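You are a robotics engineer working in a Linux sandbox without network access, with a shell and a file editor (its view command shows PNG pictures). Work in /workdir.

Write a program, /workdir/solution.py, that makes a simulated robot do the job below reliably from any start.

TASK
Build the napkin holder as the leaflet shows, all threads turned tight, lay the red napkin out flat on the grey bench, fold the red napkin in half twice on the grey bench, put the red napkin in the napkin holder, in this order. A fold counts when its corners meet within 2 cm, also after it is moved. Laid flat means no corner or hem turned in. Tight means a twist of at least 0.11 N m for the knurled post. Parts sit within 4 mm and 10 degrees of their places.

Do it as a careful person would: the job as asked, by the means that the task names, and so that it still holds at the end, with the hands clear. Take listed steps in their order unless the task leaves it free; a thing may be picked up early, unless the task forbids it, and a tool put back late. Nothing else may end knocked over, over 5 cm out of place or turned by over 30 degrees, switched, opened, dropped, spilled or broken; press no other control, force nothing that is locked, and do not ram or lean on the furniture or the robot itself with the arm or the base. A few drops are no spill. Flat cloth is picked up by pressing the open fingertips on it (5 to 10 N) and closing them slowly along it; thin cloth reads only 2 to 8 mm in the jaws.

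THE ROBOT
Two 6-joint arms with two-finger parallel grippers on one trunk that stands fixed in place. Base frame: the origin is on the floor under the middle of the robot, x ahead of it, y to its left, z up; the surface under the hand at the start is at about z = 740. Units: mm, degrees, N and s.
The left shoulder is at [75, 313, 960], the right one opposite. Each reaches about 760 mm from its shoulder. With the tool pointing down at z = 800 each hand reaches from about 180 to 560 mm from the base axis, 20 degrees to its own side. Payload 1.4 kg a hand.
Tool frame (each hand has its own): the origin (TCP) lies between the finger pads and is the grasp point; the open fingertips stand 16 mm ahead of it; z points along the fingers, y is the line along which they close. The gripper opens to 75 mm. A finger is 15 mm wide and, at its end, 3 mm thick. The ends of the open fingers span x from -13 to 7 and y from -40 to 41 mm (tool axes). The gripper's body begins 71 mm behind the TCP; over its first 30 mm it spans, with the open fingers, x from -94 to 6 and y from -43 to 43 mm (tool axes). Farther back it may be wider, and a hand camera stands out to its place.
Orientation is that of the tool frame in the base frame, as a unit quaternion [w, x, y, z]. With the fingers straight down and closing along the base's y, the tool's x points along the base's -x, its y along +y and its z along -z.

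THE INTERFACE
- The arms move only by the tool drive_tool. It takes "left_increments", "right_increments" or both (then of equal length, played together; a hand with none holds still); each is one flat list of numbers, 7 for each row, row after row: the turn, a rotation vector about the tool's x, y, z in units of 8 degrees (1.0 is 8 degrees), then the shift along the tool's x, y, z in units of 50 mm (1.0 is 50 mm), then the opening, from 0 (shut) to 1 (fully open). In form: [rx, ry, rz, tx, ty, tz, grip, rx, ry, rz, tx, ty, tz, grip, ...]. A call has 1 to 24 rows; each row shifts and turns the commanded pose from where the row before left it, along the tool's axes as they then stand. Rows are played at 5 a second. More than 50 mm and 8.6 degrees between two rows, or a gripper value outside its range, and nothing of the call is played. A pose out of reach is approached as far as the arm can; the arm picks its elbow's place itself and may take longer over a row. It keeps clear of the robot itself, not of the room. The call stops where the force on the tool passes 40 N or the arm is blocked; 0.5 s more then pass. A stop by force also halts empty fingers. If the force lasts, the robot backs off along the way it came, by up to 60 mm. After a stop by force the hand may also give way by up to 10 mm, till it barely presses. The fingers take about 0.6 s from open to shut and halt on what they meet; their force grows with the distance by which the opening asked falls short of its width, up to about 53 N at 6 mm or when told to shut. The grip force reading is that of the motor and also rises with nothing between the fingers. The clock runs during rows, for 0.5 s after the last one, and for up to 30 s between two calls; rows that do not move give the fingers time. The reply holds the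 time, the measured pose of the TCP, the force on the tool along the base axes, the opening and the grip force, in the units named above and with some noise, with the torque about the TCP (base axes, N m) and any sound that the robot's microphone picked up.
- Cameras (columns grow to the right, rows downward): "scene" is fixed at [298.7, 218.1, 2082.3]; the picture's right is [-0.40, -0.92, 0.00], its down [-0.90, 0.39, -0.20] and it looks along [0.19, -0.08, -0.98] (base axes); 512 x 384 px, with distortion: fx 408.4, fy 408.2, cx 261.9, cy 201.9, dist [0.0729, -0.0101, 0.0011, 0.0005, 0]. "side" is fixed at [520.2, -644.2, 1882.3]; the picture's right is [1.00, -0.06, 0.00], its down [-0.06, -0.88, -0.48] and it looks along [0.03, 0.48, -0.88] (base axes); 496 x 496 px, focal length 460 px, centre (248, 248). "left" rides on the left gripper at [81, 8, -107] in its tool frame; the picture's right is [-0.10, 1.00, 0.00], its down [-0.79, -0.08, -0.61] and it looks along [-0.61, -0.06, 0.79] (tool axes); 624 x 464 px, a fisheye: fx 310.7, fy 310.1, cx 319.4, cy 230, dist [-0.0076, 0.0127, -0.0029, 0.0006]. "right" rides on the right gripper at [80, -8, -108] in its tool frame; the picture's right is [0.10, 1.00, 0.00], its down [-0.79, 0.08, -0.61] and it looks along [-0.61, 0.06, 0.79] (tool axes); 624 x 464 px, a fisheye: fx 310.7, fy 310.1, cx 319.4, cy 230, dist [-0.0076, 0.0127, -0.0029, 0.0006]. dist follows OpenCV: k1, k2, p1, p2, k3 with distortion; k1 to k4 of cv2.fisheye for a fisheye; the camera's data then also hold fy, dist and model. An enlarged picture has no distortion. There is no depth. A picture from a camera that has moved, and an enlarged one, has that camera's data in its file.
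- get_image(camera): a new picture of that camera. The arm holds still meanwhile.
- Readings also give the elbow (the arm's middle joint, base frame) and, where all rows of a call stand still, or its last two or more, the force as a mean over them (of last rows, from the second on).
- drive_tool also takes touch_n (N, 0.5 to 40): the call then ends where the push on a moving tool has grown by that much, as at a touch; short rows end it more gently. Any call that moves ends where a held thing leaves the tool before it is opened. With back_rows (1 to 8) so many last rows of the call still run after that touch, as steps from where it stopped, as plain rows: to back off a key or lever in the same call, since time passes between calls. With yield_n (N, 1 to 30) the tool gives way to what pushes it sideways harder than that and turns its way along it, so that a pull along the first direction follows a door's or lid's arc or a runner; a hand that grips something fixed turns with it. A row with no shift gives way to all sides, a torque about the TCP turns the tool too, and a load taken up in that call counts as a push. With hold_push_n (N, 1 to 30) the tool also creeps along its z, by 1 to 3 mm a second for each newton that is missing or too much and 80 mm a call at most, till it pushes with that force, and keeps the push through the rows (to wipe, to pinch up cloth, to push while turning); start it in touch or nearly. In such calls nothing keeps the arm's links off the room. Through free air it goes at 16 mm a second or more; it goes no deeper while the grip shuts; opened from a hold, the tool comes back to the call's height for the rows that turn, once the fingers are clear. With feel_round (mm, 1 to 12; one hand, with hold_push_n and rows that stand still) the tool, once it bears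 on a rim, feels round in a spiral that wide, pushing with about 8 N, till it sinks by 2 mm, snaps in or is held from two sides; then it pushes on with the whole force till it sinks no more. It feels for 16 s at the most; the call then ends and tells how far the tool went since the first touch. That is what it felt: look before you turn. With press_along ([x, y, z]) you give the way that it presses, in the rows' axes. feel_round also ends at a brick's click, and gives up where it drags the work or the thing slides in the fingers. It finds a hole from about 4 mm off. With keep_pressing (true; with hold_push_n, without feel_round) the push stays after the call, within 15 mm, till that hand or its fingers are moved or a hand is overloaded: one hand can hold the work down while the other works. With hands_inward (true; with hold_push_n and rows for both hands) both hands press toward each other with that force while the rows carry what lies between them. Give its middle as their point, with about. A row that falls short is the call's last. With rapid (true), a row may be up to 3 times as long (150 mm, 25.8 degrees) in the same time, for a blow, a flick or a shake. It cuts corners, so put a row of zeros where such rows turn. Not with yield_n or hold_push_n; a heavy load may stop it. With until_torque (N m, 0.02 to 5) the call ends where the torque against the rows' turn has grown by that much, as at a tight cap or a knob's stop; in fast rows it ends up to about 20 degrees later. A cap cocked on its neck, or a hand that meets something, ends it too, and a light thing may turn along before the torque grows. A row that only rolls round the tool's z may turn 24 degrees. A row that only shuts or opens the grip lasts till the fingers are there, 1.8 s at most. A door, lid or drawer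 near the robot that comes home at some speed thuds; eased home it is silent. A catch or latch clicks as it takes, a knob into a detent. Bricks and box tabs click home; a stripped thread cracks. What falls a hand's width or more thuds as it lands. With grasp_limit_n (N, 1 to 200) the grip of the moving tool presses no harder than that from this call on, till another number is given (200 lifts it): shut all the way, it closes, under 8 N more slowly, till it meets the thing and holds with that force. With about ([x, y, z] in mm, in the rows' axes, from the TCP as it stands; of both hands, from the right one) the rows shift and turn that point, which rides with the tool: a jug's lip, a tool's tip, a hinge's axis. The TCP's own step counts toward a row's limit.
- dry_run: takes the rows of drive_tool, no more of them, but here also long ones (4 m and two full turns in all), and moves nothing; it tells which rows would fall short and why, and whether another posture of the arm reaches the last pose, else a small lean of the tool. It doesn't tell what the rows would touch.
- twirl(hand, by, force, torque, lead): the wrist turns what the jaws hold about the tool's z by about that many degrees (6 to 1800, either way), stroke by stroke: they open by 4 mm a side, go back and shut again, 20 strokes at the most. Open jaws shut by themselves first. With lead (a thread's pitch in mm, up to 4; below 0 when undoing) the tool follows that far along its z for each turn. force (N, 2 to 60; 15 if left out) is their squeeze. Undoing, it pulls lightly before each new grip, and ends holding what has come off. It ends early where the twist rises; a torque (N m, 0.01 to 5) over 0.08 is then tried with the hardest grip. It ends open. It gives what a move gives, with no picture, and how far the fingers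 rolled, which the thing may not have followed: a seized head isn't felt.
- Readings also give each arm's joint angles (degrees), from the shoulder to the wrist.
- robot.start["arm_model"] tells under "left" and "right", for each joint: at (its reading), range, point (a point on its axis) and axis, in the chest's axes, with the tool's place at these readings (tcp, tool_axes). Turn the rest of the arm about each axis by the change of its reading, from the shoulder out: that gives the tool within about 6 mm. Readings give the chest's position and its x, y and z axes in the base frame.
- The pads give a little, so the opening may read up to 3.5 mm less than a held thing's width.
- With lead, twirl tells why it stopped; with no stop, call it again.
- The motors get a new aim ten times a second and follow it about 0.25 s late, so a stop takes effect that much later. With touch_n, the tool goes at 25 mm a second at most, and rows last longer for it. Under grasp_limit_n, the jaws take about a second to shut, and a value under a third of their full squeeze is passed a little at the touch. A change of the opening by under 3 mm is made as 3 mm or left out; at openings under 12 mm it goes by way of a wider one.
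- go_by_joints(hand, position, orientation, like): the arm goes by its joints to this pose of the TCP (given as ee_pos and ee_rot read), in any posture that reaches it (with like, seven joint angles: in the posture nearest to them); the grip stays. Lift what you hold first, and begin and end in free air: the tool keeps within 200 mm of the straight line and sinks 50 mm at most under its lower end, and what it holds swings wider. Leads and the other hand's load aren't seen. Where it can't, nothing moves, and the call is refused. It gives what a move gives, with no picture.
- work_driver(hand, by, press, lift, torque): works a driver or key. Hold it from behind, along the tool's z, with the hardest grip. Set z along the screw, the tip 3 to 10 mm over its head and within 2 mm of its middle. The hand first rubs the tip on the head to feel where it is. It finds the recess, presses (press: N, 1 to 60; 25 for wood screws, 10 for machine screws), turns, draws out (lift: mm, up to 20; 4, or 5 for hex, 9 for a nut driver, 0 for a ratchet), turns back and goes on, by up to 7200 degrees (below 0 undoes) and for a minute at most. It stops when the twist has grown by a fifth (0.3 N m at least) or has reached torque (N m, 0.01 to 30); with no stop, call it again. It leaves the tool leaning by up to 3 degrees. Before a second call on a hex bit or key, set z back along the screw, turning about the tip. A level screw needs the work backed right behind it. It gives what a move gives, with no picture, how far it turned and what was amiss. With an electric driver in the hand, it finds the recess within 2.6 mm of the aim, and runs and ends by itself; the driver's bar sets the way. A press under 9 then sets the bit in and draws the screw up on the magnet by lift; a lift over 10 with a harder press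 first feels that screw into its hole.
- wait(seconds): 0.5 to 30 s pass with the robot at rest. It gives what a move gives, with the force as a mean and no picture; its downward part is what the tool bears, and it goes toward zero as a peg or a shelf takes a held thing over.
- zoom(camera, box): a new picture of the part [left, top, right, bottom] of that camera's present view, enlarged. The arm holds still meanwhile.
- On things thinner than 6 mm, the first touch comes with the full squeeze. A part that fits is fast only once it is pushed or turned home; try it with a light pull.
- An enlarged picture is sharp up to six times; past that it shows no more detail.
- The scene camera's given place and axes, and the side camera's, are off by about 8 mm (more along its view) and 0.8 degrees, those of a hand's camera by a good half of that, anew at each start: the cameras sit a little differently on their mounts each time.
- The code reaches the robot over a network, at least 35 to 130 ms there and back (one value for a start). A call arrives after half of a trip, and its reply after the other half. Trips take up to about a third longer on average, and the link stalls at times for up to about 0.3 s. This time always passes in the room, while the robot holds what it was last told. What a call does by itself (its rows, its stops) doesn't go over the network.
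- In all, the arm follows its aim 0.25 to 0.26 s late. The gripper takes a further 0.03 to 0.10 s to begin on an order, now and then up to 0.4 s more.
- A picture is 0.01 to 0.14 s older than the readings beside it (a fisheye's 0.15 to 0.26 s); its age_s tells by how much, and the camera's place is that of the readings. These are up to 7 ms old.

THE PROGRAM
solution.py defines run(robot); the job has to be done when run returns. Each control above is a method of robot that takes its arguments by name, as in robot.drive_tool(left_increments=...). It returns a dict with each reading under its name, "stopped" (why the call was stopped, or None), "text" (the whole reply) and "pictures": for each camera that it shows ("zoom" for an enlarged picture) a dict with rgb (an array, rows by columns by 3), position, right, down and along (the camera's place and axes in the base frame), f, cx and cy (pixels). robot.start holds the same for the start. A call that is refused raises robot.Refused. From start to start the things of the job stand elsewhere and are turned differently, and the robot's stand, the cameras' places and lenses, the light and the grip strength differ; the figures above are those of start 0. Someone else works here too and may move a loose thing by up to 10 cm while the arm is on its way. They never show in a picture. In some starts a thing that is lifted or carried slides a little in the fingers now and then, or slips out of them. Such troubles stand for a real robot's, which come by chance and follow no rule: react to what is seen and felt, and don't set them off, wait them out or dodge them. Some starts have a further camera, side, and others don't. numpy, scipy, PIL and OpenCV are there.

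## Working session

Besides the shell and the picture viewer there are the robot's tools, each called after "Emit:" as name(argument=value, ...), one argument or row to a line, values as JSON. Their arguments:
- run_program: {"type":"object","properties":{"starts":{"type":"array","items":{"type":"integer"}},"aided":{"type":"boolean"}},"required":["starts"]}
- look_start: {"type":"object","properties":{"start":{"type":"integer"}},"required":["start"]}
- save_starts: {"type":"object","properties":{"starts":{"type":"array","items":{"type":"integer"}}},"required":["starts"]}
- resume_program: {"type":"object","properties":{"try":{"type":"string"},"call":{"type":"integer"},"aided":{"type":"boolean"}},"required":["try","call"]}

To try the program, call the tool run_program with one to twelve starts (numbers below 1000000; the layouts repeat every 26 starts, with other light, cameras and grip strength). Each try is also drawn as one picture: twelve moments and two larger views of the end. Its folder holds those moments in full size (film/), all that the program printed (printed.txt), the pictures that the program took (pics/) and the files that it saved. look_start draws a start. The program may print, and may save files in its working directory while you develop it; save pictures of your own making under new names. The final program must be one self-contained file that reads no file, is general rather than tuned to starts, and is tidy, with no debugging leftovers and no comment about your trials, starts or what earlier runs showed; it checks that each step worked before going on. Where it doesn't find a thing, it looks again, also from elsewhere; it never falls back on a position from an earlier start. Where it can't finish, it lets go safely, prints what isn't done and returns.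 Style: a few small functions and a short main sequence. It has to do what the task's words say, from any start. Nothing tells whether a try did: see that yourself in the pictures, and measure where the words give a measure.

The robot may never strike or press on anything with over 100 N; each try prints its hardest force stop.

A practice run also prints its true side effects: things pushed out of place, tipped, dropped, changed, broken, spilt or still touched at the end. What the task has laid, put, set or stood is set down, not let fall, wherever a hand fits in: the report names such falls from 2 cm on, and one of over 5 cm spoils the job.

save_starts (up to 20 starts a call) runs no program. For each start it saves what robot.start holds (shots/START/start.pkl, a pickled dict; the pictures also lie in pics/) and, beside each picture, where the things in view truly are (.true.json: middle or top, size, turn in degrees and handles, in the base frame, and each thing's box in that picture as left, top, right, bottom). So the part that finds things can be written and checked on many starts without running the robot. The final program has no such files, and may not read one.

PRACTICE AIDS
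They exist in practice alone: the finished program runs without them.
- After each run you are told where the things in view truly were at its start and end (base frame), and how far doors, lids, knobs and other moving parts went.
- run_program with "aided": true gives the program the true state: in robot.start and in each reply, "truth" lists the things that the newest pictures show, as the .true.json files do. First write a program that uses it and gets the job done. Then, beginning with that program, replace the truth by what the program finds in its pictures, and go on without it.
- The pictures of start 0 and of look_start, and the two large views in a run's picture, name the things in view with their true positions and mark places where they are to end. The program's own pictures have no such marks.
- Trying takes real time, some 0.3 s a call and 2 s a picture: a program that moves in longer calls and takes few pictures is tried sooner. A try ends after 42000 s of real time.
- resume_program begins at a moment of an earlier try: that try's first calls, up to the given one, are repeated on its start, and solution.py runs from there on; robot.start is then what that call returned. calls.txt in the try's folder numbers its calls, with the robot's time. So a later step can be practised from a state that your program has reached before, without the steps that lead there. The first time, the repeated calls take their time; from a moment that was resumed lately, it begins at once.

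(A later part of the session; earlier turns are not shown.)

```bash
cd /workdir && wc -l src/*.py && cat src/a_*.py src/b_*.py
```

```text
   235 src/a_geometry.py
   165 src/a_vision.py
    64 src/a_zshapes.py
   191 src/b_robot.py
   180 src/c_plan.py
   205 src/d_survey.py
   326 src/e_parts.py
   634 src/f_assemble.py
    90 src/g_cloth.py
   234 src/h_handling.py
   106 src/i_napkin.py
  2430 total
"""Build the napkin holder, spread the red napkin, fold it twice and lay it in the holder."""
import collections
import contextlib
import functools
import itertools

import cv2
import numpy as np
from scipy import ndimage
from scipy.optimize import least_squares
from scipy.spatial.transform import Rotation

# ---------------------------------------------------------------- geometry
# Poses are 4 x 4 matrices in the base frame; lengths are in mm, angles in degrees.

BENCH_Z = 740.0
X, Y, Z = np.eye(3)
DOWN = np.diag([-1.0, 1.0, -1.0, 1.0])


class Failed(Exception):
    """A step did not work."""


class Mishap(Failed):
    """A step went amiss, and may be tried again."""


def require(good, otherwise):
    if not good:
        raise Mishap(otherwise)


def unit(v):
    v = np.asarray(v, float)
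    return v / np.maximum(np.linalg.norm(v, axis=-1, keepdims=True), 1e-9)


def norm(v):
    return np.linalg.norm(v, axis=-1)


def wrap(degrees):
    return (degrees + 180.0) % 360.0 - 180.0


def heading(v):
    return float(np.degrees(np.arctan2(v[1], v[0])))


def pose(position=(0, 0, 0), rotation=None):
    out = np.eye(4)
    out[:3, 3] = position
    if rotation is not None:
        out[:3, :3] = rotation[:3, :3]
    return out


def shift(x=0.0, y=0.0, z=0.0):
    return pose((x, y, z))


def turn(axis, degrees):
    return pose(rotation=cv2.Rodrigues(np.radians(degrees) * unit(axis))[0])


def twist(v):
    """The pose for a shift (first three) and a rotation vector (last three)."""
    return pose(v[:3], cv2.Rodrigues(np.radians(np.asarray(v[3:6], float)))[0])


def untwist(t):
    return np.r_[t[:3, 3], Rotation.from_matrix(t[:3, :3]).as_rotvec(degrees=True)]


def inv(t):
    return np.linalg.inv(t)


def carry(t, points):
    return np.asarray(points, float) @ t[:3, :3].T + t[:3, 3]


def at(t):
    return t[:3, 3].copy()


def moved(t, by):
    return pose(by + np.zeros(3)) @ t


def blend(a, b, share):
    step = untwist(inv(a) @ b)
    return a @ twist(step * share)


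def apart(a, b):
    """Distance and angle between two poses."""
    step = untwist(inv(a) @ b)
    return norm(step[:3]), norm(step[3:])


def flat_pose(x, y, yaw, z=BENCH_Z):
    return shift(x, y, z) @ turn(Z, yaw)


def frame(position, z_axis, y_hint):
    z_axis = unit(z_axis)
    x_axis = unit(np.cross(y_hint, z_axis))
    return pose(position, np.c_[x_axis, np.cross(z_axis, x_axis), z_axis])


# ---------------------------------------------------------------- arm kinematics
# Joint angles are those of the right arm; the left arm is its mirror image.

JOINT_LOW = np.array([-148.0, -88, 2, -88, 2, -118])
JOINT_HIGH = np.array([173.0, 118, 175, 88, 178, 118])
UPPER_ARM, FOREARM, FOREARM_CRANK = 264.0, 252.24, 13.76
WRIST_DROP, WRIST_IN_TOOL = 74.0, np.array([-44.0, 0.0, -166.3])


def shoulder(side):
    return np.array([60.0, 300.0 * side, 960.0])


def swivel(axis, degrees):
    """Poses turned about one axis by one or many angles."""
    cross, angles = np.pad(np.cross(np.eye(3), axis), (0, 1)), np.radians(degrees)[..., None, None]
    return np.eye(4) + np.sin(angles) * cross + (1 - np.cos(angles)) * (cross @ cross)


def arm_frames(side, q):
    """Poses of the shoulder, elbow, wrist and tool; side is 1 for left and -1 for right."""
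    q = np.moveaxis(q, -1, 0)
    upper = pose(shoulder(side)) @ swivel(Z, -side * q[0]) @ shift(20) @ swivel(Y, q[1])
    fore = upper @ shift(z=UPPER_ARM) @ swivel(Y, q[2] - 90)
    wrist = fore @ shift(245, 0, 60) @ swivel(Y, q[3] - 90)
    hand = wrist @ shift(z=-WRIST_DROP) @ swivel(X, side * (q[4] - 90)) @ swivel(Z, side * q[5])
    return upper, fore, wrist, hand @ DOWN @ pose(-WRIST_IN_TOOL)


def forward(side, q):
    return arm_frames(side, q)[-1]


def inverse(side, tools):
    """Joint angles for one or many tool poses; the elbow bends backward where out of reach."""
    rot = tools[..., :3, :3]
    w = tools[..., :3, 3] + rot @ WRIST_IN_TOOL - shoulder(side)
    swing = np.arctan2(w[..., 1], w[..., 0])
    c, s = np.cos(swing)[..., None], np.sin(swing)[..., None]
    rot = rot @ DOWN[:3, :3]
    row0, row1 = c * rot[..., 0, :] + s * rot[..., 1, :], c * rot[..., 1, :] - s * rot[..., 0, :]
    pitch = np.arctan2(row0[..., 2], rot[..., 2, 2])
    lean = np.arcsin(np.clip(-row1[..., 2], -1, 1))
    roll = np.arctan2(row1[..., 0], row1[..., 1])
    r = np.hypot(w[..., 0], w[..., 1]) - 20 + WRIST_DROP * np.sin(pitch)
    z = w[..., 2] + WRIST_DROP * np.cos(pitch)
    d2 = r * r + z * z
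    cosine = (d2 - UPPER_ARM ** 2 - FOREARM ** 2) / (2 * UPPER_ARM * FOREARM)
    elbow = np.sign(1 - cosine) * np.arccos(np.clip(1 - np.abs(1 - cosine), -1, 1))
    lift = np.arctan2(r, z) - np.arctan2(FOREARM * np.sin(elbow), UPPER_ARM + FOREARM * np.cos(elbow))
    q = np.degrees(np.stack([-side * swing, lift, elbow, pitch - lift - elbow, side * lean, side * roll], -1))
    return q + [0, 0, FOREARM_CRANK, 180 - FOREARM_CRANK, 90, 0]


def joint_slack(q):
    """Degrees left to the nearest joint stop, with 3 mm of spare reach counted as one; negative where out of reach."""
    room = np.minimum(q - JOINT_LOW, JOINT_HIGH - q)
    bend = np.radians(q[..., 2] - FOREARM_CRANK)
    room[..., 2] = np.minimum(JOINT_HIGH[2] - q[..., 2], np.sign(bend) * (UPPER_ARM + FOREARM) * (1 - np.cos(bend / 2)) / 3)
    return room.min(-1)


# ---------------------------------------------------------------- pictures

class View:
    """A picture with its camera; the camera's axes are right, down and along."""

    def __init__(self, data):
        self.rgb = np.ascontiguousarray(data["rgb"])
        axes = np.c_[data["right"], data["down"], data["along"]]
        self.pose = pose(data["position"], Rotation.from_matrix(axes).as_matrix())
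        self.focal = np.array([data["f"], data.get("fy", data["f"])])
        self.centre = np.array([data["cx"], data["cy"]]) - 0.5
        self.dist = np.asarray(data.get("dist", np.zeros(5)), float)
        self.fisheye = data.get("model") == "fisheye"
        self.size = np.array(self.rgb.shape[1::-1])
        self.tones = {}
        self.hand = self.tool = self.width = None

    def project(self, points):
        return self.pixels(carry(inv(self.pose), points))

    def pixels(self, p):
        """Pixels of points given in the camera's own frame."""
        k = self.dist
        if self.fisheye:
            r = np.maximum(norm(p[..., :2]), 1e-9)
            a = np.arctan2(r, p[..., 2])
            flat = p[..., :2] * (a * np.polyval([k[3], k[2], k[1], k[0], 1], a * a) / r)[..., None]
        else:
            flat = np.clip(p[..., :2] / np.maximum(p[..., 2:], 1e-3), -2, 2)
            x, y = flat[..., 0], flat[..., 1]
            r2 = x * x + y * y
            skew = np.stack([2 * k[2] * x * y + k[3] * (r2 + 2 * x * x), k[2] * (r2 + 2 * y * y) + 2 * k[3] * x * y], -1)
            flat = flat * np.polyval([k[4], k[1], k[0], 1], r2)[..., None] + skew
        return flat * self.focal + self.centre

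    def rays(self, pixels):
        pixels = np.asarray(pixels, float)
        flat = (pixels - self.centre) / self.focal
        k = self.dist
        if self.fisheye:
            r = np.maximum(norm(flat), 1e-9)
            a = r
            for _ in range(5):
                a = r / np.polyval([k[3], k[2], k[1], k[0], 1], a * a)
            local = np.concatenate([flat * (np.sin(a) / r)[..., None], np.cos(a)[..., None]], -1)
        else:
            flat = cv2.undistortPoints(flat.reshape(-1, 1, 2), np.eye(3), k).reshape(flat.shape)
            local = unit(np.concatenate([flat, np.ones_like(flat[..., :1])], -1))
        return local @ self.pose[:3, :3].T

    def on_level(self, pixels, z):
        rays = self.rays(pixels)
        return at(self.pose) + rays * ((z - self.pose[2, 3]) / rays[..., 2:])

    def inside(self, pixels, margin=2):
        return np.all((pixels >= margin) & (pixels <= self.size - 1 - margin), -1)


def sample(image, pixels):
    """Picture values at fractional pixels, given as rows by columns by 2."""
    return cv2.remap(image, np.asarray(pixels, np.float32), None, cv2.INTER_LINEAR)


# ---------------------------------------------------------------- fitting shapes to pictures

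class Solid:
    """A convex piece of a thing. `look` names the colour that sets it off; with None it only hides."""

    def __init__(self, points, look=None, hides=True):
        self.points, self.look, self.hides = np.asarray(points, float), look, hides

    def placed(self, t, look=None):
        return Solid(carry(t, self.points), look, self.hides)

    def outline(self):
        """Ends of the silhouette's edges as seen from the origin, and their outward normals."""
        rays = unit(self.points)
        axis = unit(rays.mean(0))
        for _ in range(30):
            if (rays @ axis).min() > 0.08:
                break
            axis = unit(axis + 0.1 * rays[(rays @ axis).argmin()])
        flat = rays @ frame((0, 0, 0), axis, np.eye(3)[np.abs(axis).argmin()])[:3, :3]
        order = cv2.convexHull(np.float32(1000 * flat[:, :2] / flat[:, 2:]), returnPoints=False)[:, 0]
        start, end = self.points[order], self.points[np.roll(order, -1)]
        return start, end, unit(np.cross(end, start))


def box(x, y, z):
    return np.array(list(itertools.product(x, y, z)), float)


def rod(a, b, radius, sides=20):
    a, b = np.asarray(a, float), np.asarray(b, float)
    axes = frame(a, b - a, np.eye(3)[np.abs(b - a).argmin()])[:3, :2]
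    angles = np.linspace(0, 2 * np.pi, sides, endpoint=False)
    ring = radius * 1.008 * np.c_[np.cos(angles), np.sin(angles)] @ axes.T
    return np.r_[a + ring, b + ring]


def tone(view, look):
    """A picture that is high where the given look is."""
    if look not in view.tones:
        r, g, b = np.log(cv2.GaussianBlur(view.rgb.astype(np.float32), (0, 0), 0.7) + 20).transpose(2, 0, 1)
        colour = 1.3 * np.hypot(r - g, g - b)
        view.tones[look] = {"wood": colour, "metal": -colour, "dark": -(r + g + b) / 4 - colour, "teal": (g + b) / 2 - r}[look]
    return view.tones[look]


class Unknown:
    """A pose to be estimated: a guess and its uncertainty along and about its own axes."""

    def __init__(self, guess, mm, degrees):
        self.guess = guess
        self.spread = np.maximum(np.r_[np.broadcast_to(mm, 3), np.broadcast_to(degrees, 3)], 1e-3)
        self.step = np.zeros(6)

    @property
    def value(self):
        return self.guess @ twist(self.step * self.spread)


def resolve(chain):
    out = np.eye(4)
    for link in chain:
        out = out @ (link.value if isinstance(link, Unknown) else link)
    return out


class Sight:
    """A shape in a picture. The camera's pose and the shape's are products of poses and Unknowns."""

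    def __init__(self, view, camera, body, solids, screens=()):
        self.view, self.camera, self.body, self.solids, self.screens = view, camera, body, solids, screens

    def relation(self):
        return inv(resolve(self.camera)) @ resolve(self.body)

    def contour(self, spacing):
        """Points of the unhidden silhouette in the camera's frame, with tangents, normals and looks."""
        to_camera = inv(resolve(self.camera))
        solids = [s.placed(to_camera @ resolve(self.body), s.look) for s in self.solids]
        solids += [s.placed(to_camera @ resolve(chain)) for chain, shape in self.screens for s in shape]
        solids = [s for s in solids if s.points[:, 2].max() > 5]
        outlines = [s.outline() for s in solids]
        found = [np.zeros((0, 11))]
        for index, (solid, (start, end, normal)) in enumerate(zip(solids, outlines)):
            if solid.look:
                ends = np.cumsum(norm(unit(end) - unit(start))) * self.view.focal[0]
                marks = np.arange(0.5 * spacing, ends[-1], max(spacing, ends[-1] / 400))
                place = np.interp(marks, np.r_[0, ends], np.arange(len(ends) + 1))
                k = place.astype(int)
                points = start[k] + (end[k] - start[k]) * (place - k)[:, None]
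                found.append(np.c_[points, unit(end[k] - start[k]), normal[k], np.full((len(k), 2), [index, LOOKS.index(solid.look)])])
        found = np.concatenate(found)
        keep = self.view.inside(self.view.pixels(found[:, :3]), 4)
        for index, (solid, (_, _, normal)) in enumerate(zip(solids, outlines)):
            if solid.hides:
                gap = (unit(found[:, :3]) @ normal.T).max(1)
                margin = np.where(found[:, 10] == LOOKS.index(solid.look), -0.4, 1.5) if solid.look else 3.0
                keep &= (found[:, 9] == index) | (gap > margin / self.view.focal[0])
        found = found[keep]
        return found[:, :3], found[:, 3:6], found[:, 6:9], found[:, 10].astype(int)

    def search(self, reach):
        """Look for each silhouette point's edge within `reach` pixels of where it is expected."""
        points, tangents, normals, looks = self.contour(4.0)
        self.expected = len(points)
        steps = np.arange(-np.ceil(reach) - 2, np.ceil(reach) + 2.5)
        rays = unit(points)[:, None] + normals[:, None] * steps[:, None] / self.view.focal[0]
        pixels = self.view.pixels(rays)
        profile = np.zeros(rays.shape[:2])
        for look in set(looks):
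            profile[looks == look] = sample(tone(self.view, LOOKS[look]), pixels[looks == look])
        drop = (profile[:, :-2] - profile[:, 2:]) * self.view.inside(pixels[:, 1:-1])
        peak = (drop[:, 1:-1] >= drop[:, :-2]) & (drop[:, 1:-1] > drop[:, 2:]) & (drop[:, 1:-1] > 0.05)
        score = peak * np.sqrt(np.clip(drop[:, 1:-1], 0, 0.4)) * (1 - 0.5 * (steps[2:-2] / (reach + 1)) ** 2)
        good = np.flatnonzero(score.max(1, initial=0) > 0)
        k = score[good].argmax(1) + 1
        a, b, c = (drop[good, k + i] for i in (-1, 0, 1))
        offset = steps[k + 1] + 0.5 * (a - c) / (a - 2 * b + c - 1e-9)
        self.rays = unit(unit(points[good]) + normals[good] * offset[:, None] / self.view.focal[0])
        back = inv(self.relation())
        self.points, self.tangents = carry(back, points[good]), tangents[good] @ back[:3, :3].T
        self.pixel_size = norm(points[good]) / self.view.focal[0]
        self.noise = np.hypot(0.5, 0.25 / self.pixel_size)

    def misses(self):
        """Distances in pixels from the found edges to the shape's outline."""
        t = self.relation()
        normals = unit(np.cross(self.tangents @ t[:3, :3].T, carry(t, self.points)))
        return (normals * self.rays).sum(1) * self.view.focal[0]

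    def matched(self):
        return int((np.abs(self.misses()) < 2.5 * self.noise).sum())


LOOKS = ("wood", "metal", "dark", "teal")


def fit(sights, unknowns, reaches):
    """Move the Unknowns till the outlines lie on the pictures' edges; returns the share that do."""
    for reach in reaches:
        for sight in sights:
            sight.search(reach)
        noise = np.concatenate([s.noise for s in sights])
        for _ in range(3):
            misses = np.concatenate([s.misses() for s in sights])
            slopes = []
            for unknown, axis in itertools.product(unknowns, range(6)):
                unknown.step[axis] += 0.01
                slopes.append((np.concatenate([s.misses() for s in sights]) - misses) / 0.01)
                unknown.step[axis] -= 0.01
            scale = np.hypot(1.5 * noise, 0.3 * reach)
            weight = 1 / (1 + (misses / scale) ** 2) ** 2 / (2 * scale) ** 2
            slopes, steps = np.array(slopes), np.concatenate([u.step for u in unknowns])
            spread = np.linalg.inv((slopes * weight) @ slopes.T + np.eye(len(steps)))
            steps -= spread @ ((slopes * weight) @ misses + steps)
            for i, unknown in enumerate(unknowns):
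                own = slice(6 * i, 6 * i + 6)
                unknown.step, unknown.covariance = steps[own], spread[own, own] * np.outer(unknown.spread, unknown.spread)
    return sum(s.matched() for s in sights) / max(20, sum(s.expected for s in sights))


def trace(sights, name):
    pass


# ---------------------------------------------------------------- shapes

FINGER_TIP = np.array([[6.0, 0.3, 16], [-5.7, 0.3, 16], [6.0, 2.8, 16], [-5.7, 2.8, 16], [6.55, 0.3, 12.1], [6.55, 3.2, 12.1],
                       [6.56, 0.3, -11.3], [6.56, 7.4, -11.3], [-26.8, 0.3, -11.3]])
FINGER_ROOT = np.r_[FINGER_TIP[-3:], [[6.7, 5.1, -53], [6.7, 24.8, -53], [-52.4, 5.1, -44.1]]]


def gripper(width, look=None):
    """The hand as its own camera sees it."""
    fingers = [Solid((part + [0, width / 2, 0]) * [1, s, 1], look) for s in (1, -1) for part in (FINGER_TIP, FINGER_ROOT)]
    return fingers + [Solid(box((-60, 10), (-width / 2 - 32, width / 2 + 32), (-100, -52)))]


BENCH_SIZE = np.array([790.0, 1190.0])
HOLDER_HALF, HOLDER_TOP = 142.0, 12.0
BOARD_HALF, BOARD_TOP = np.array([75.0, 150.0]), 9.0
SOCKET_X, SOCKET_Y, SOCKET_TOP = 131.0, 81.0, 25.0
STUD_X, STUD_Y, STUD_TOP = 60.0, 131.0, 22.0
SLOT_Y, SLOT_TOP = -130.5, 25.0

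HOLDER = ([Solid(box((-HOLDER_HALF, HOLDER_HALF), (-HOLDER_HALF, HOLDER_HALF), (4, HOLDER_TOP)), "wood", hides=False),
           Solid(box((-40, 40), (SLOT_Y - 6.5, SLOT_Y + 6.5), (HOLDER_TOP, SLOT_TOP)), "dark")]
          + [Solid(rod((x, y, HOLDER_TOP), (x, y, SOCKET_TOP), 8, 8))
             for x in (-SOCKET_X, SOCKET_X) for y in (-SOCKET_Y, SOCKET_Y)])
STUDS = [Solid(np.r_[rod((x, STUD_Y, HOLDER_TOP), (x, STUD_Y, STUD_TOP - 1), 3), rod((x, STUD_Y, STUD_TOP - 1), (x, STUD_Y, STUD_TOP), 2)], "metal")
         for x in (-STUD_X, STUD_X)]
RIMS = [Solid(rod((x, y, SOCKET_TOP - 0.3), (x, y, SOCKET_TOP), 6.8), "metal") for x in (-SOCKET_X, SOCKET_X) for y in (-SOCKET_Y, SOCKET_Y)]
BOARD = [Solid(box((-BOARD_HALF[0], BOARD_HALF[0]), (-BOARD_HALF[1], BOARD_HALF[1]), (0, BOARD_TOP)), "wood", hides=False)]
BOARD += [Solid(rod((x, y, BOARD_TOP), (x, y, 31), 9, 8)) for x in (-35, 35) for y in (-22, 140)]
BOARD += [Solid(box((-24, 24), (-135, -121), (BOARD_TOP, 22)))]


class Block:
    """An obstacle: a box about a pose, grown by a radius."""

    def __init__(self, centre, half, radius=0.0):
        self.back, self.half, self.radius = inv(centre), np.asarray(half, float), radius
        self.centre, self.reach = at(centre), norm(self.half) + radius

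    def distance(self, points):
        over = np.abs(carry(self.back, points)) - self.half
        return norm(np.maximum(over, 0)) + np.minimum(over.max(-1), 0) - self.radius


def capsule(a, b, radius):
    a, b = np.asarray(a, float), np.asarray(b, float)
    return Block(frame((a + b) / 2, b - a, np.eye(3)[np.abs(b - a).argmin()]), (0, 0, norm(b - a) / 2), radius)


@functools.lru_cache(64)
def hand_balls(width):
    """Balls (centre, radius) that cover the hand and wrist, in the tool's frame."""
    balls = []
    for z, low, thick in ((14, -7, 3), (7, -12, 4.5), (0, -17, 5.5), (-10, -25, 7.5), (-20, -33, 11.5),
                          (-32, -42, 16), (-46, -56, 22), (-60, -92, 25)):
        radius = thick / 2
        for x in np.linspace(low + radius, 7 - radius, int((7 - low) / max(thick, 7)) + 2):
            balls += [(x, s * (width / 2 + radius), z, radius) for s in (1, -1)]
    balls += [(x, y, -84, 17) for x in (-76, -44, -12) for y in (-30, 0, 30)]
    balls += [(-44, 0, z, 34) for z in (-115, -145)] + [(-44, 0, -180, 46), (-44, 0, -225, 50)]
    balls += [(x, 0, -120, 10) for x in (10, 30, 50, 70)] + [(90, 0, -118, 28)]
    return np.array(balls)


# ---------------------------------------------------------------- moving the arms

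JAW_SPAN = 75.0
JOINT_STIFFNESS = np.array([1.2, 1.2, 1.2, 0.3, 0.2, 0.2])  # N m per degree
FLEX = 0.35  # mm per N by which the arm bends beyond its motors


class Hand:
    """One arm. Poses are true ones: the motors' readings corrected by `offsets` and `base`."""

    def __init__(self, rig, name, side):
        self.rig, self.name, self.side = rig, name, side
        self.offsets, self.base = np.zeros(6), np.zeros(3)
        self.update(rig.robot.start)
        self.command = self.read.copy()
        self.opening = self.width
        self.mount = inv(self.read) @ View(rig.robot.start["pictures"][name]).pose
        self.part = self.grip = self.grasp = None

    def update(self, reply):
        w, x, y, z = reply[self.name + "_ee_rot"]
        self.read = pose(reply[self.name + "_ee_pos"], Rotation.from_quat([x, y, z, w]).as_matrix())
        self.width = reply[self.name + "_grip_width"]
        self.force = np.array(reply.get(self.name + "_mean force", reply[self.name + "_wrist_force"]))

    def true(self, read):
        q = inverse(self.side, read)
        return moved(forward(self.side, q + self.offsets) @ inv(forward(self.side, q)) @ read, self.base)

    def motors(self, tool):
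        """What the motors read at one or many true poses."""
        q = self.joints(tool)
        return forward(self.side, q) @ inv(forward(self.side, q + self.offsets)) @ moved(tool, -self.base)

    def joints(self, tools):
        """Motor angles for one or many true poses."""
        tools = np.array(tools)
        tools[..., :3, 3] -= self.base
        return inverse(self.side, tools) - self.offsets

    def slack(self, tools):
        return joint_slack(self.joints(tools))

    @property
    def pose(self):
        return self.true(self.read)

    @property
    def aim(self):
        return self.true(self.command)

    def line(self, goal, step=45.0, start=None):
        """Poses along the straight way to the goal."""
        start = self.aim if start is None else start
        length, angle = apart(start, goal)
        count = int(max(1, np.ceil(length / step), np.ceil(angle / 7.5)))
        return [blend(start, goal, (i + 1) / count) for i in range(count)]

    def arc(self, goal, start=None):
        """Poses along the way on which all joints turn evenly."""
        start = self.aim if start is None else start
        q0, q1 = self.joints(start), self.joints(goal)
        count = max(2, int(np.abs(q1 - q0).max() / 7))
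        while True:
            path = [moved(forward(self.side, q + self.offsets), self.base) for q in np.linspace(q0, q1, count + 1)]
            steps = np.array([apart(a, b) for a, b in zip(path, path[1:])]).max(0) / [45, 7.5]
            if steps.max() <= 1:
                return path[1:]
            count = max(count + 1, int(count * steps.max()))

    def rows(self, path):
        """Turn (pose, opening) pairs into increments, and advance the commanded pose."""
        out = []
        for goal, opening in path:
            if self.slack(goal) < -8:
                raise Mishap(f"the {self.name} hand cannot reach {at(goal).round()}")
            command = self.motors(goal)
            step = untwist(inv(self.command) @ command)
            out += [*(step[3:] / 8), *(step[:3] / 50), np.clip(opening / JAW_SPAN, 0, 1)]
            self.command, self.opening = command, opening
        return [float(v) for v in out]

    def follow(self, poses, opening=None, **options):
        opening = self.opening if opening is None else opening
        return self.rig.drive({self: [(p, opening) for p in poses]}, **options)

    def go(self, goal, step=45.0, opening=None, **options):
        return self.follow(self.line(goal, step), opening, **options)

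    def nudge(self, by, step=45.0, **options):
        return self.go(moved(self.aim, by), step, **options)

    def jaws(self, opening, **options):
        """Set the opening and give the fingers time."""
        self.follow([self.aim] * 2, opening, **options)
        return self.width

    def settle(self, goal, within=1.0, tries=5):
        return self.rig.settle({self: goal}, within, tries)

    def corrected(self, goal, gain=0.8, most=18.0):
        """The aim that should bring the soft joints from where they rest to the goal."""
        q = self.joints(self.aim) + gain * (self.joints(goal) - self.joints(self.pose))
        aim = moved(forward(self.side, q + self.offsets), self.base) if joint_slack(q) > 0 else goal
        return aim if apart(aim, goal)[0] < most else goal

    def pushing(self, tool, force, point=(0, 0, 0)):
        """The aim that makes the soft joints bear on something at this pose with a force at a point of the tool."""
        q = self.joints(tool) + self.offsets
        ways = [carry(forward(self.side, q + 0.01 * e) - forward(self.side, q), point) for e in np.eye(6)]
        torques = np.array(ways) @ force / np.radians(0.01) / 1000
        return moved(forward(self.side, q + torques / JOINT_STIFFNESS), self.base)

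    def picture(self):
        return self.mounted(self.rig.picture(self.name))

    def mounted(self, view):
        view.hand, view.tool, view.width = self, self.pose, self.width
        view.pose = view.tool @ self.mount
        return view


class Rig:
    """The robot with both hands and its cameras."""

    def __init__(self, robot):
        self.robot = robot
        self.left, self.right = Hand(self, "left", 1), Hand(self, "right", -1)
        self.hands = (self.left, self.right)
        self.scene_pose = View(robot.start["pictures"]["scene"]).pose
        self.heard = ""

    def other(self, hand):
        return self.left if hand is self.right else self.right

    def update(self, reply):
        for hand in self.hands:
            hand.update(reply)
            if hand.part is not None:
                hand.part.pose = hand.pose @ hand.grasp
        self.reply = reply
        self.heard += reply.get("heard") or ""
        return reply

    def drive(self, paths, **options):
        """Play (pose, opening) pairs for one or both hands; returns why they were cut short, if they were."""
        count = max(len(path) for path in paths.values())
        paths = {hand: [(hand.aim, None)] + path + path[-1:] * (count - len(path)) for hand, path in paths.items()}
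        longest = np.array([47.0, 8.1]) * (3 if options.get("rapid") else 1)
        cuts = np.max([[np.ceil(apart(a, b) / longest + 1e-6).max() for (a, _), (b, _) in zip(path, path[1:])] for path in paths.values()], 0)
        paths = {hand: [(blend(a, b, (i + 1) / n), opening) for (a, _), (b, opening), n in zip(path, path[1:], cuts) for i in range(int(n))]
                 for hand, path in paths.items()}
        for first in range(0, int(cuts.sum()), 24):
            rows = {hand.name + "_increments": hand.rows(path[first:first + 24]) for hand, path in paths.items()}
            reply = self.update(self.robot.drive_tool(**rows, **options))
            if reply["stopped"] or "hand out of reach" in reply["text"]:
                for hand in paths:
                    hand.command = hand.read.copy()
                return reply["stopped"] or "out of reach"
        return None

    def settle(self, goals, within=1.0, tries=5):
        """Correct the aims till the hands rest at their goals."""
        for _ in range(tries):
            off = {hand: goal for hand, goal in goals.items()
                   if np.any(np.array(apart(hand.pose, goal)) > [within, 0.5 * within])}
            if not off:
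                break
            self.drive({hand: [(p, hand.opening) for p in hand.line(hand.corrected(goal))] for hand, goal in off.items()})

    def picture(self, camera):
        return View(self.robot.get_image(camera=camera)["pictures"][camera])

    def overview(self):
        view = self.picture("scene")
        view.pose = self.scene_pose
        return view

    def zoom(self, view, points, least=80):
        """An enlarged picture of the part of a view that holds the points."""
        pixels = np.clip(view.project(points), 0, view.size)
        half = np.maximum(np.ptp(pixels, axis=0) / 2 + 6, least / 2 * view.size / view.size.max())
        half = np.minimum(half, view.size / 2)
        middle = np.clip((pixels.min(0) + pixels.max(0)) / 2, half, view.size - half)
        corners = [int(round(v)) for v in np.r_[middle - half, middle + half]]
        camera = view.hand.name if view.hand else "scene"
        near = View(self.robot.zoom(camera=camera, box=corners)["pictures"]["zoom"])
        near.pose, near.hand, near.tool, near.width = view.pose, view.hand, view.tool, view.width
        return near
```

```bash
cd /workdir && ls src dev && cat dev/devtail.py && cat dev/lengths.py dev/lands.py dev/pv.py
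```

```text
dev:
a.png
b.png
blk.py
built.py
c2.py
c3.py
clut.py
coarse.py
devtail.py
dims.py
drags.py
drapes.py
drift.py
f2.py
feas.py
fingers.py
foldplan.py
h2.py
h3.py
holder.py
hov.py
kin0.py
kin1.py
lands.py
lanes.py
layouts.py
lengths.py
lib.py
m.sh
mis.sh
mont.py
moves.py
pick.py
pinches.py
pinchtrace.py
plans.py
plates.py
poses.pkl
pv.py
railfail.py
railseat.py
railt.py
rows.sh
s7.py
s8.py
s9.py
seats.py
short.py
show.py
side.py
size.py
snaps.py
spots.py
spreadplan.py
stiff.py
sub.py
swings.py
t.sh
t1.py
t2.py
tail.py
tipdata.py
util.py
vc.py
when.py
zoomcheck.py

src:
a_geometry.py
a_vision.py
a_zshapes.py
b_robot.py
c_plan.py
d_survey.py
e_parts.py
f_assemble.py
g_cloth.py
h_handling.py
i_napkin.py


import pickle as _pk, time as _tm
np.set_printoptions(precision=1, suppress=True, linewidth=170)
class _Log:
    """dev wrapper: records every call"""
    def __init__(s, robot):
        s._r = robot; s.start = robot.start; s.Refused = robot.Refused; s.n = 0; s.last = robot.start; s.truth = robot.start.get('truth', [])
        s.f = open('calls.pkl', 'wb'); _pk.dump(('start', {}, robot.start), s.f); s.t0 = _tm.time()
    def __getattr__(s, name):
        def call(**k):
            r = getattr(s._r, name)(**k); s.n += 1; s.last = r
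            if 'truth' in r: s.truth = r['truth']
            _pk.dump((name, k, r), s.f); s.f.flush()
            if r.get('stopped'): print('   [%d stopped] %s' % (s.n, r['stopped'][:150]))
            for key in r:
                if 'sound' in key or 'heard' in key: print('   [%d %s] %s' % (s.n, key, r[key]))
            return r
        return call
def things(rig, name):
    return [t for t in rig.robot.truth if t['name'] == name]
class _P(_pk.Pickler):
    def persistent_id(s, o):
        if isinstance(o, _Log): return 'robot'
        if isinstance(o, type) and globals().get(o.__name__) is o: return 'G:' + o.__name__
    def reducer_override(s, o):
        if globals().get(type(o).__name__) is type(o) and not isinstance(o, _Log):
            d = dict(o.__dict__)
            if isinstance(o, View): d['tones'] = {}
            return (object.__new__, (type(o),), d)
        return NotImplemented
def checkpoint(room, name, extra=None):
    n = room.rig.robot.n
    with open(f'ck_{n}.pkl', 'wb') as f: _P(f).dump((room, extra, n))
    print(f'[checkpoint {name}: call {n}]')
def restore(robot, run, n):
    class U(_pk.Unpickler):
        def persistent_load(s, i): return robot if i == 'robot' else globals()[i[2:]]
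    room, extra, robot.n = U(open(f'/workdir/runs/{run}/ck_{n}.pkl', 'rb')).load()
    return room, extra
def keep(view, name):
    cv2.imwrite(name + '.png', view.rgb[..., ::-1])
    d = {k: v for k, v in view.__dict__.items() if k not in ('tones', 'hand')}; d['hand'] = view.hand.name if view.hand else None
    _pk.dump(d, open(name + '.pk', 'wb'))
import os as _os
def start_no(): return int(_os.getcwd().split('start')[-1].split('_')[0])
def surveyed(robot):
    """dev: survey with cache per start number"""
    path = f'/workdir/cache/{start_no()}.pkl'
    room = Room(robot); rig = room.rig
    if _os.path.exists(path):
        d = _pk.load(open(path, 'rb'))
        room.bench, room.holder, room.board, rig.scene_pose = d['room']
        for h in rig.hands: h.offsets, h.base, h.mount = d[h.name]
        for h in rig.hands: h.follow(h.arc(rest_pose(h)) + [rest_pose(h)])
    else:
        survey(room)
        _pk.dump({'room': (room.bench, room.holder, room.board, rig.scene_pose), **{h.name: (h.offsets, h.base, h.mount) for h in rig.hands}}, open(path, 'wb'))
    robot.get_image(camera='scene')
    t = [t for t in robot.truth if t['name'] == 'napkin holder' and 'centre' in t]
    b = [t for t in robot.truth if t['name'] == 'rail board']
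    room.off = np.zeros(3)
    if t: room.off[:2] = (at(room.holder) - t[0]['centre'])[:2] if not b else ((at(room.holder) - t[0]['centre'] + at(room.board) - b[0]['centre']) / 2)[:2]
    return room
def true_corners(room):
    room.rig.robot.get_image(camera='scene')
    n = things(room.rig, 'red napkin')[0]
    return np.array(n['own_corners']) + room.off, n['lies_open']
def see(room, name=None, low=(180, -330), high=(760, 400)):
    rig = room.rig; v = rig.overview()
    if not hasattr(room, 'grey'):
        P = Plan(v, 740, (0, -900), (1000, 600), 10.0); room.grey = np.median(P.logs[P.seen & within(P.points, room.bench, BENCH_SIZE / 2)], 0)
    z = rig.zoom(v, box((low[0], high[0]), (low[1], high[1]), (740,)))
    z.truth = [t for t in rig.robot.truth if t['name'] == 'red napkin']; z.grey = room.grey; z.off = room.off
    if name: keep(z, name)
    return Cloth(room, z)
def clock(room, what):
    print(f'{what}: sim {room.rig.reply["time"]:.0f} real {_tm.time() - room.rig.robot.t0:.0f} call {room.rig.robot.n}')
import traceback as _tb, builtins as _bi
_logf = open('log.txt', 'w')
def print(*a, **k):
    _bi.print(*a, file=_logf, flush=True)
def say(*a):
    print(*a); _bi.print(*a)
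def guard(f):
    def run(robot):
        try: f(_Log(robot))
        except Exception as e:
            print(_tb.format_exc()); say('EXC', repr(e)[:150], [f'{x.name}:{x.lineno}' for x in _tb.extract_tb(e.__traceback__)[-4:]])
    return run
_tn = [0]
def trace(sights, name):
    sights = sights if isinstance(sights, list) else [sights]
    for v in {id(s.view): s.view for s in sights}.values():
        im = v.rgb.copy()
        for s in sights:
            if s.view is not v: continue
            for u in v.pixels(s.contour(4.0)[0]): cv2.circle(im, tuple(int(a * 16) for a in u), 14, (255, 0, 255), -1, cv2.LINE_AA, 4)
            if len(s.rays):
                for u, o in zip(v.pixels(s.rays), np.abs(s.misses()) < 2.5 * s.noise): cv2.circle(im, tuple(int(a * 16) for a in u), 14, (0, 255, 0) if o else (255, 0, 0), -1, cv2.LINE_AA, 4)
        cv2.putText(im, f'{_tn[0]} {name}', (4, v.size[1] - 8), 0, 0.7, (255, 255, 0), 2)
        cv2.imwrite(f't{_tn[0]:03d}.jpg', im[..., ::-1]); print(f'   t{_tn[0]} {name}'); _tn[0] += 1
def truth_of(room, part):
    name = {'post': 'knurled post', 'rail': 'wire rail'}.get(part.kind.name, part.kind.name)
    c = [t for t in things(room.rig, name) if 'centre' in t]
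    if not c: return 'no truth'
    t = min(c, key=lambda t: norm(t['centre'] - part.middle))
    return f"err {part.middle - t['centre'] - getattr(room, 'off', 0)} tilt {np.degrees(np.arccos(part.pose[2, 2])):.0f}/{t['tilt']}"
def truth_at(room, part, seat):
    name = {'post': 'knurled post', 'rail': 'wire rail'}.get(part.kind.name, part.kind.name)
    c = [t for t in things(room.rig, name) if 'centre' in t]; H = [t for t in things(room.rig, 'napkin holder') if 'centre' in t]
    if not c or not H: return 'no truth'
    t = min(c, key=lambda t: norm(t['centre'] - part.middle)); H = flat_pose(*H[0]['centre'][:2], H[0]['yaw'])
    S = min(H @ part.seat @ part.kind.turns, key=lambda s: apart(s, seat)[1])
    return f"E {carry(inv(seat), part.middle) - carry(inv(S), t['centre'])} tilt {np.degrees(np.arccos((inv(seat) @ part.pose)[2, 2])):.0f}/{t['tilt']}"
from vc import *
import glob,re
rows=[]
for run in sys.argv[1:]:
  for d in sorted(glob.glob(f'/workdir/runs/{run}_start*')):
    r=d.split('/')[-1]; C=calls(r); log=open(d+'/log.txt').read()
    cks=[(int(n),k) for k,n in re.findall(r'checkpoint (\w+): call (\d+)',log)]
    for n,(name,a,rep) in enumerate(C):
        if a.get('rapid') and 'left_increments' in a and 'right_increments' in a:
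            prev=[k for m,k in cks if m<n][-1]; b=C[n-4][2]
            t=[t for t in b.get('truth',[]) if t['name']=='red napkin']
            if prev[0]!='r' or not t or not os.path.exists(f'{d}/{prev}.pk'): continue
            T=np.array(t[0]['own_corners']); H=np.array([b['left_ee_pos'],b['right_ee_pos']]); c=cl(r,prev)
            if not len(c.marks): continue
            p,q=c.marks[0]; w=square_to(unit(q-p)); w*=np.sign((c.centre-p)@w)
            L=np.sort(H[:,2].mean()-14-T[:,2])[::-1][:2]
            rows.append((c.share,((c.outline-p)@w).max()-21,*L,norm(H[0]-H[1])))
R=np.array(rows); R=R[R[:,0].argsort()]
for lo,hi in((0,.35),(.35,.6),(.6,.8),(.8,.88),(.88,1.2)):
    m=(R[:,0]>lo)&(R[:,0]<=hi); P=lambda v:np.percentile(v,[5,25,50,75,95]).round()
    print(lo,hi,m.sum(),'longest',P(R[m,2]),'second',P(R[m,3]),'longest-est',P(R[m,2]-R[m,1]),'second-est',P(R[m,3]-R[m,1]))
# lands.py RUN... : lower corners before each rapid pull, and how they landed
from vc import *
import glob,re
rows=[]
for run in sys.argv[1:]:
  for d in sorted(glob.glob(f'/workdir/runs/{run}_start*')):
    r=d.split('/')[-1]; C=calls(r); log=open(d+'/log.txt').read()
    cks=[(int(n),k) for k,n in re.findall(r'checkpoint (\w+): call (\d+)',log)]
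    def tc(n):
        t=[t for t in C[n][2].get('truth',[]) if t['name']=='red napkin']
        return np.array(t[0]['own_corners']) if t else None
    for n,(name,a,rep) in enumerate(C):
        if a.get('rapid') and 'left_increments' in a and 'right_increments' in a:
            nxt=[k for m,k in cks if m>n]
            if not nxt or nxt[0][0]!='r' or tc(n-1) is None: continue
            b=C[n-1][2]; H=np.array([b['left_ee_pos'],b['right_ee_pos']]); E=np.array([rep['left_ee_pos'],rep['right_ee_pos']])
            way=np.sign((E-H)[:,0].mean()); T=tc(n-1); low=np.argsort(T[:,2])[:2]
            if T[low,2].max()>830: continue
            c=cl(r,nxt[0]); 
            for i in low:
                dep=c.read(c.depth,c.tc[i:i+1,:2])[0]
                h=H[np.argmin(abs(H[:,1]-T[i,1]))]
                # tuck = how far the true corner lies from the outline's nearest sharp tip
                tip=min(c.tips,key=lambda t:norm(t.place-c.tc[i,:2]))
                rows.append((r,nxt[0],int(way),len(a['left_increments'])//7,T[i,2]-740,(T[i,0]-H[:,0].mean())*way,abs(T[i,1]-H[:,1].mean()),norm(tip.place-c.tc[i,:2])))
import pickle; pickle.dump(rows,open('/tmp/lands.pkl','wb'))
for way in (1,-1):
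    R=np.array([r[3:] for r in rows if r[2]==way]); print('way',way,len(R),'rows',np.bincount(R[:,0].astype(int)))
    for lo,hi in ((-9,2),(2,6),(6,12),(12,20),(20,35),(35,55),(55,99)):
        m=(R[:,1]>lo)&(R[:,1]<=hi)
        if m.any(): print(f'  z {lo}..{hi}: n {m.sum()} clean {(R[m,4]<9).mean():.2f} tucks',np.sort(R[m,4]).round().astype(int)[::max(1,m.sum()//14)], 'fwd',np.percentile(R[m,2],[10,50,90]).round())
# pv.py run name... : hand views rectified in the pinch frame
from vc import *
def rect(v,half=(180,70)):
    T=v.tool; tip=carry(T,(0,0,16)); u=unit(T[:3,1]*[1,1,0]); w=np.cross(Z,u)
    g=np.mgrid[-half[1]:half[1],-half[0]:half[0]]; P=tip*[1,1,0]+[0,0,742]+g[1][...,None]*u+g[0][...,None]*w*-np.sign(w@T[:3,0])
    px=v.project(P.reshape(-1,3)).reshape(*P.shape[:2],2).astype(np.float32)
    return cv2.remap(v.rgb,px[...,0],px[...,1],cv2.INTER_LINEAR)
if __name__=='__main__':
    ims=[]
    for a in sys.argv[1:]:
        r,n=a.split('/'); im=cv2.resize(rect(kept(r,n)),None,fx=2,fy=2,interpolation=cv2.INTER_CUBIC)
        for k in (-129,-79,-29,0,29,79,129): cv2.line(im,(360+2*k,0),(360+2*k,280),(0,255,255),1)
        cv2.putText(im,a,(2,275),0,.45,(255,255,0),1); ims.append(im)
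    while len(ims)%2: ims.append(ims[0]*0)
    save('/workdir/a.png',np.vstack([np.hstack(ims[i:i+2]) for i in range(0,len(ims),2)]))
```

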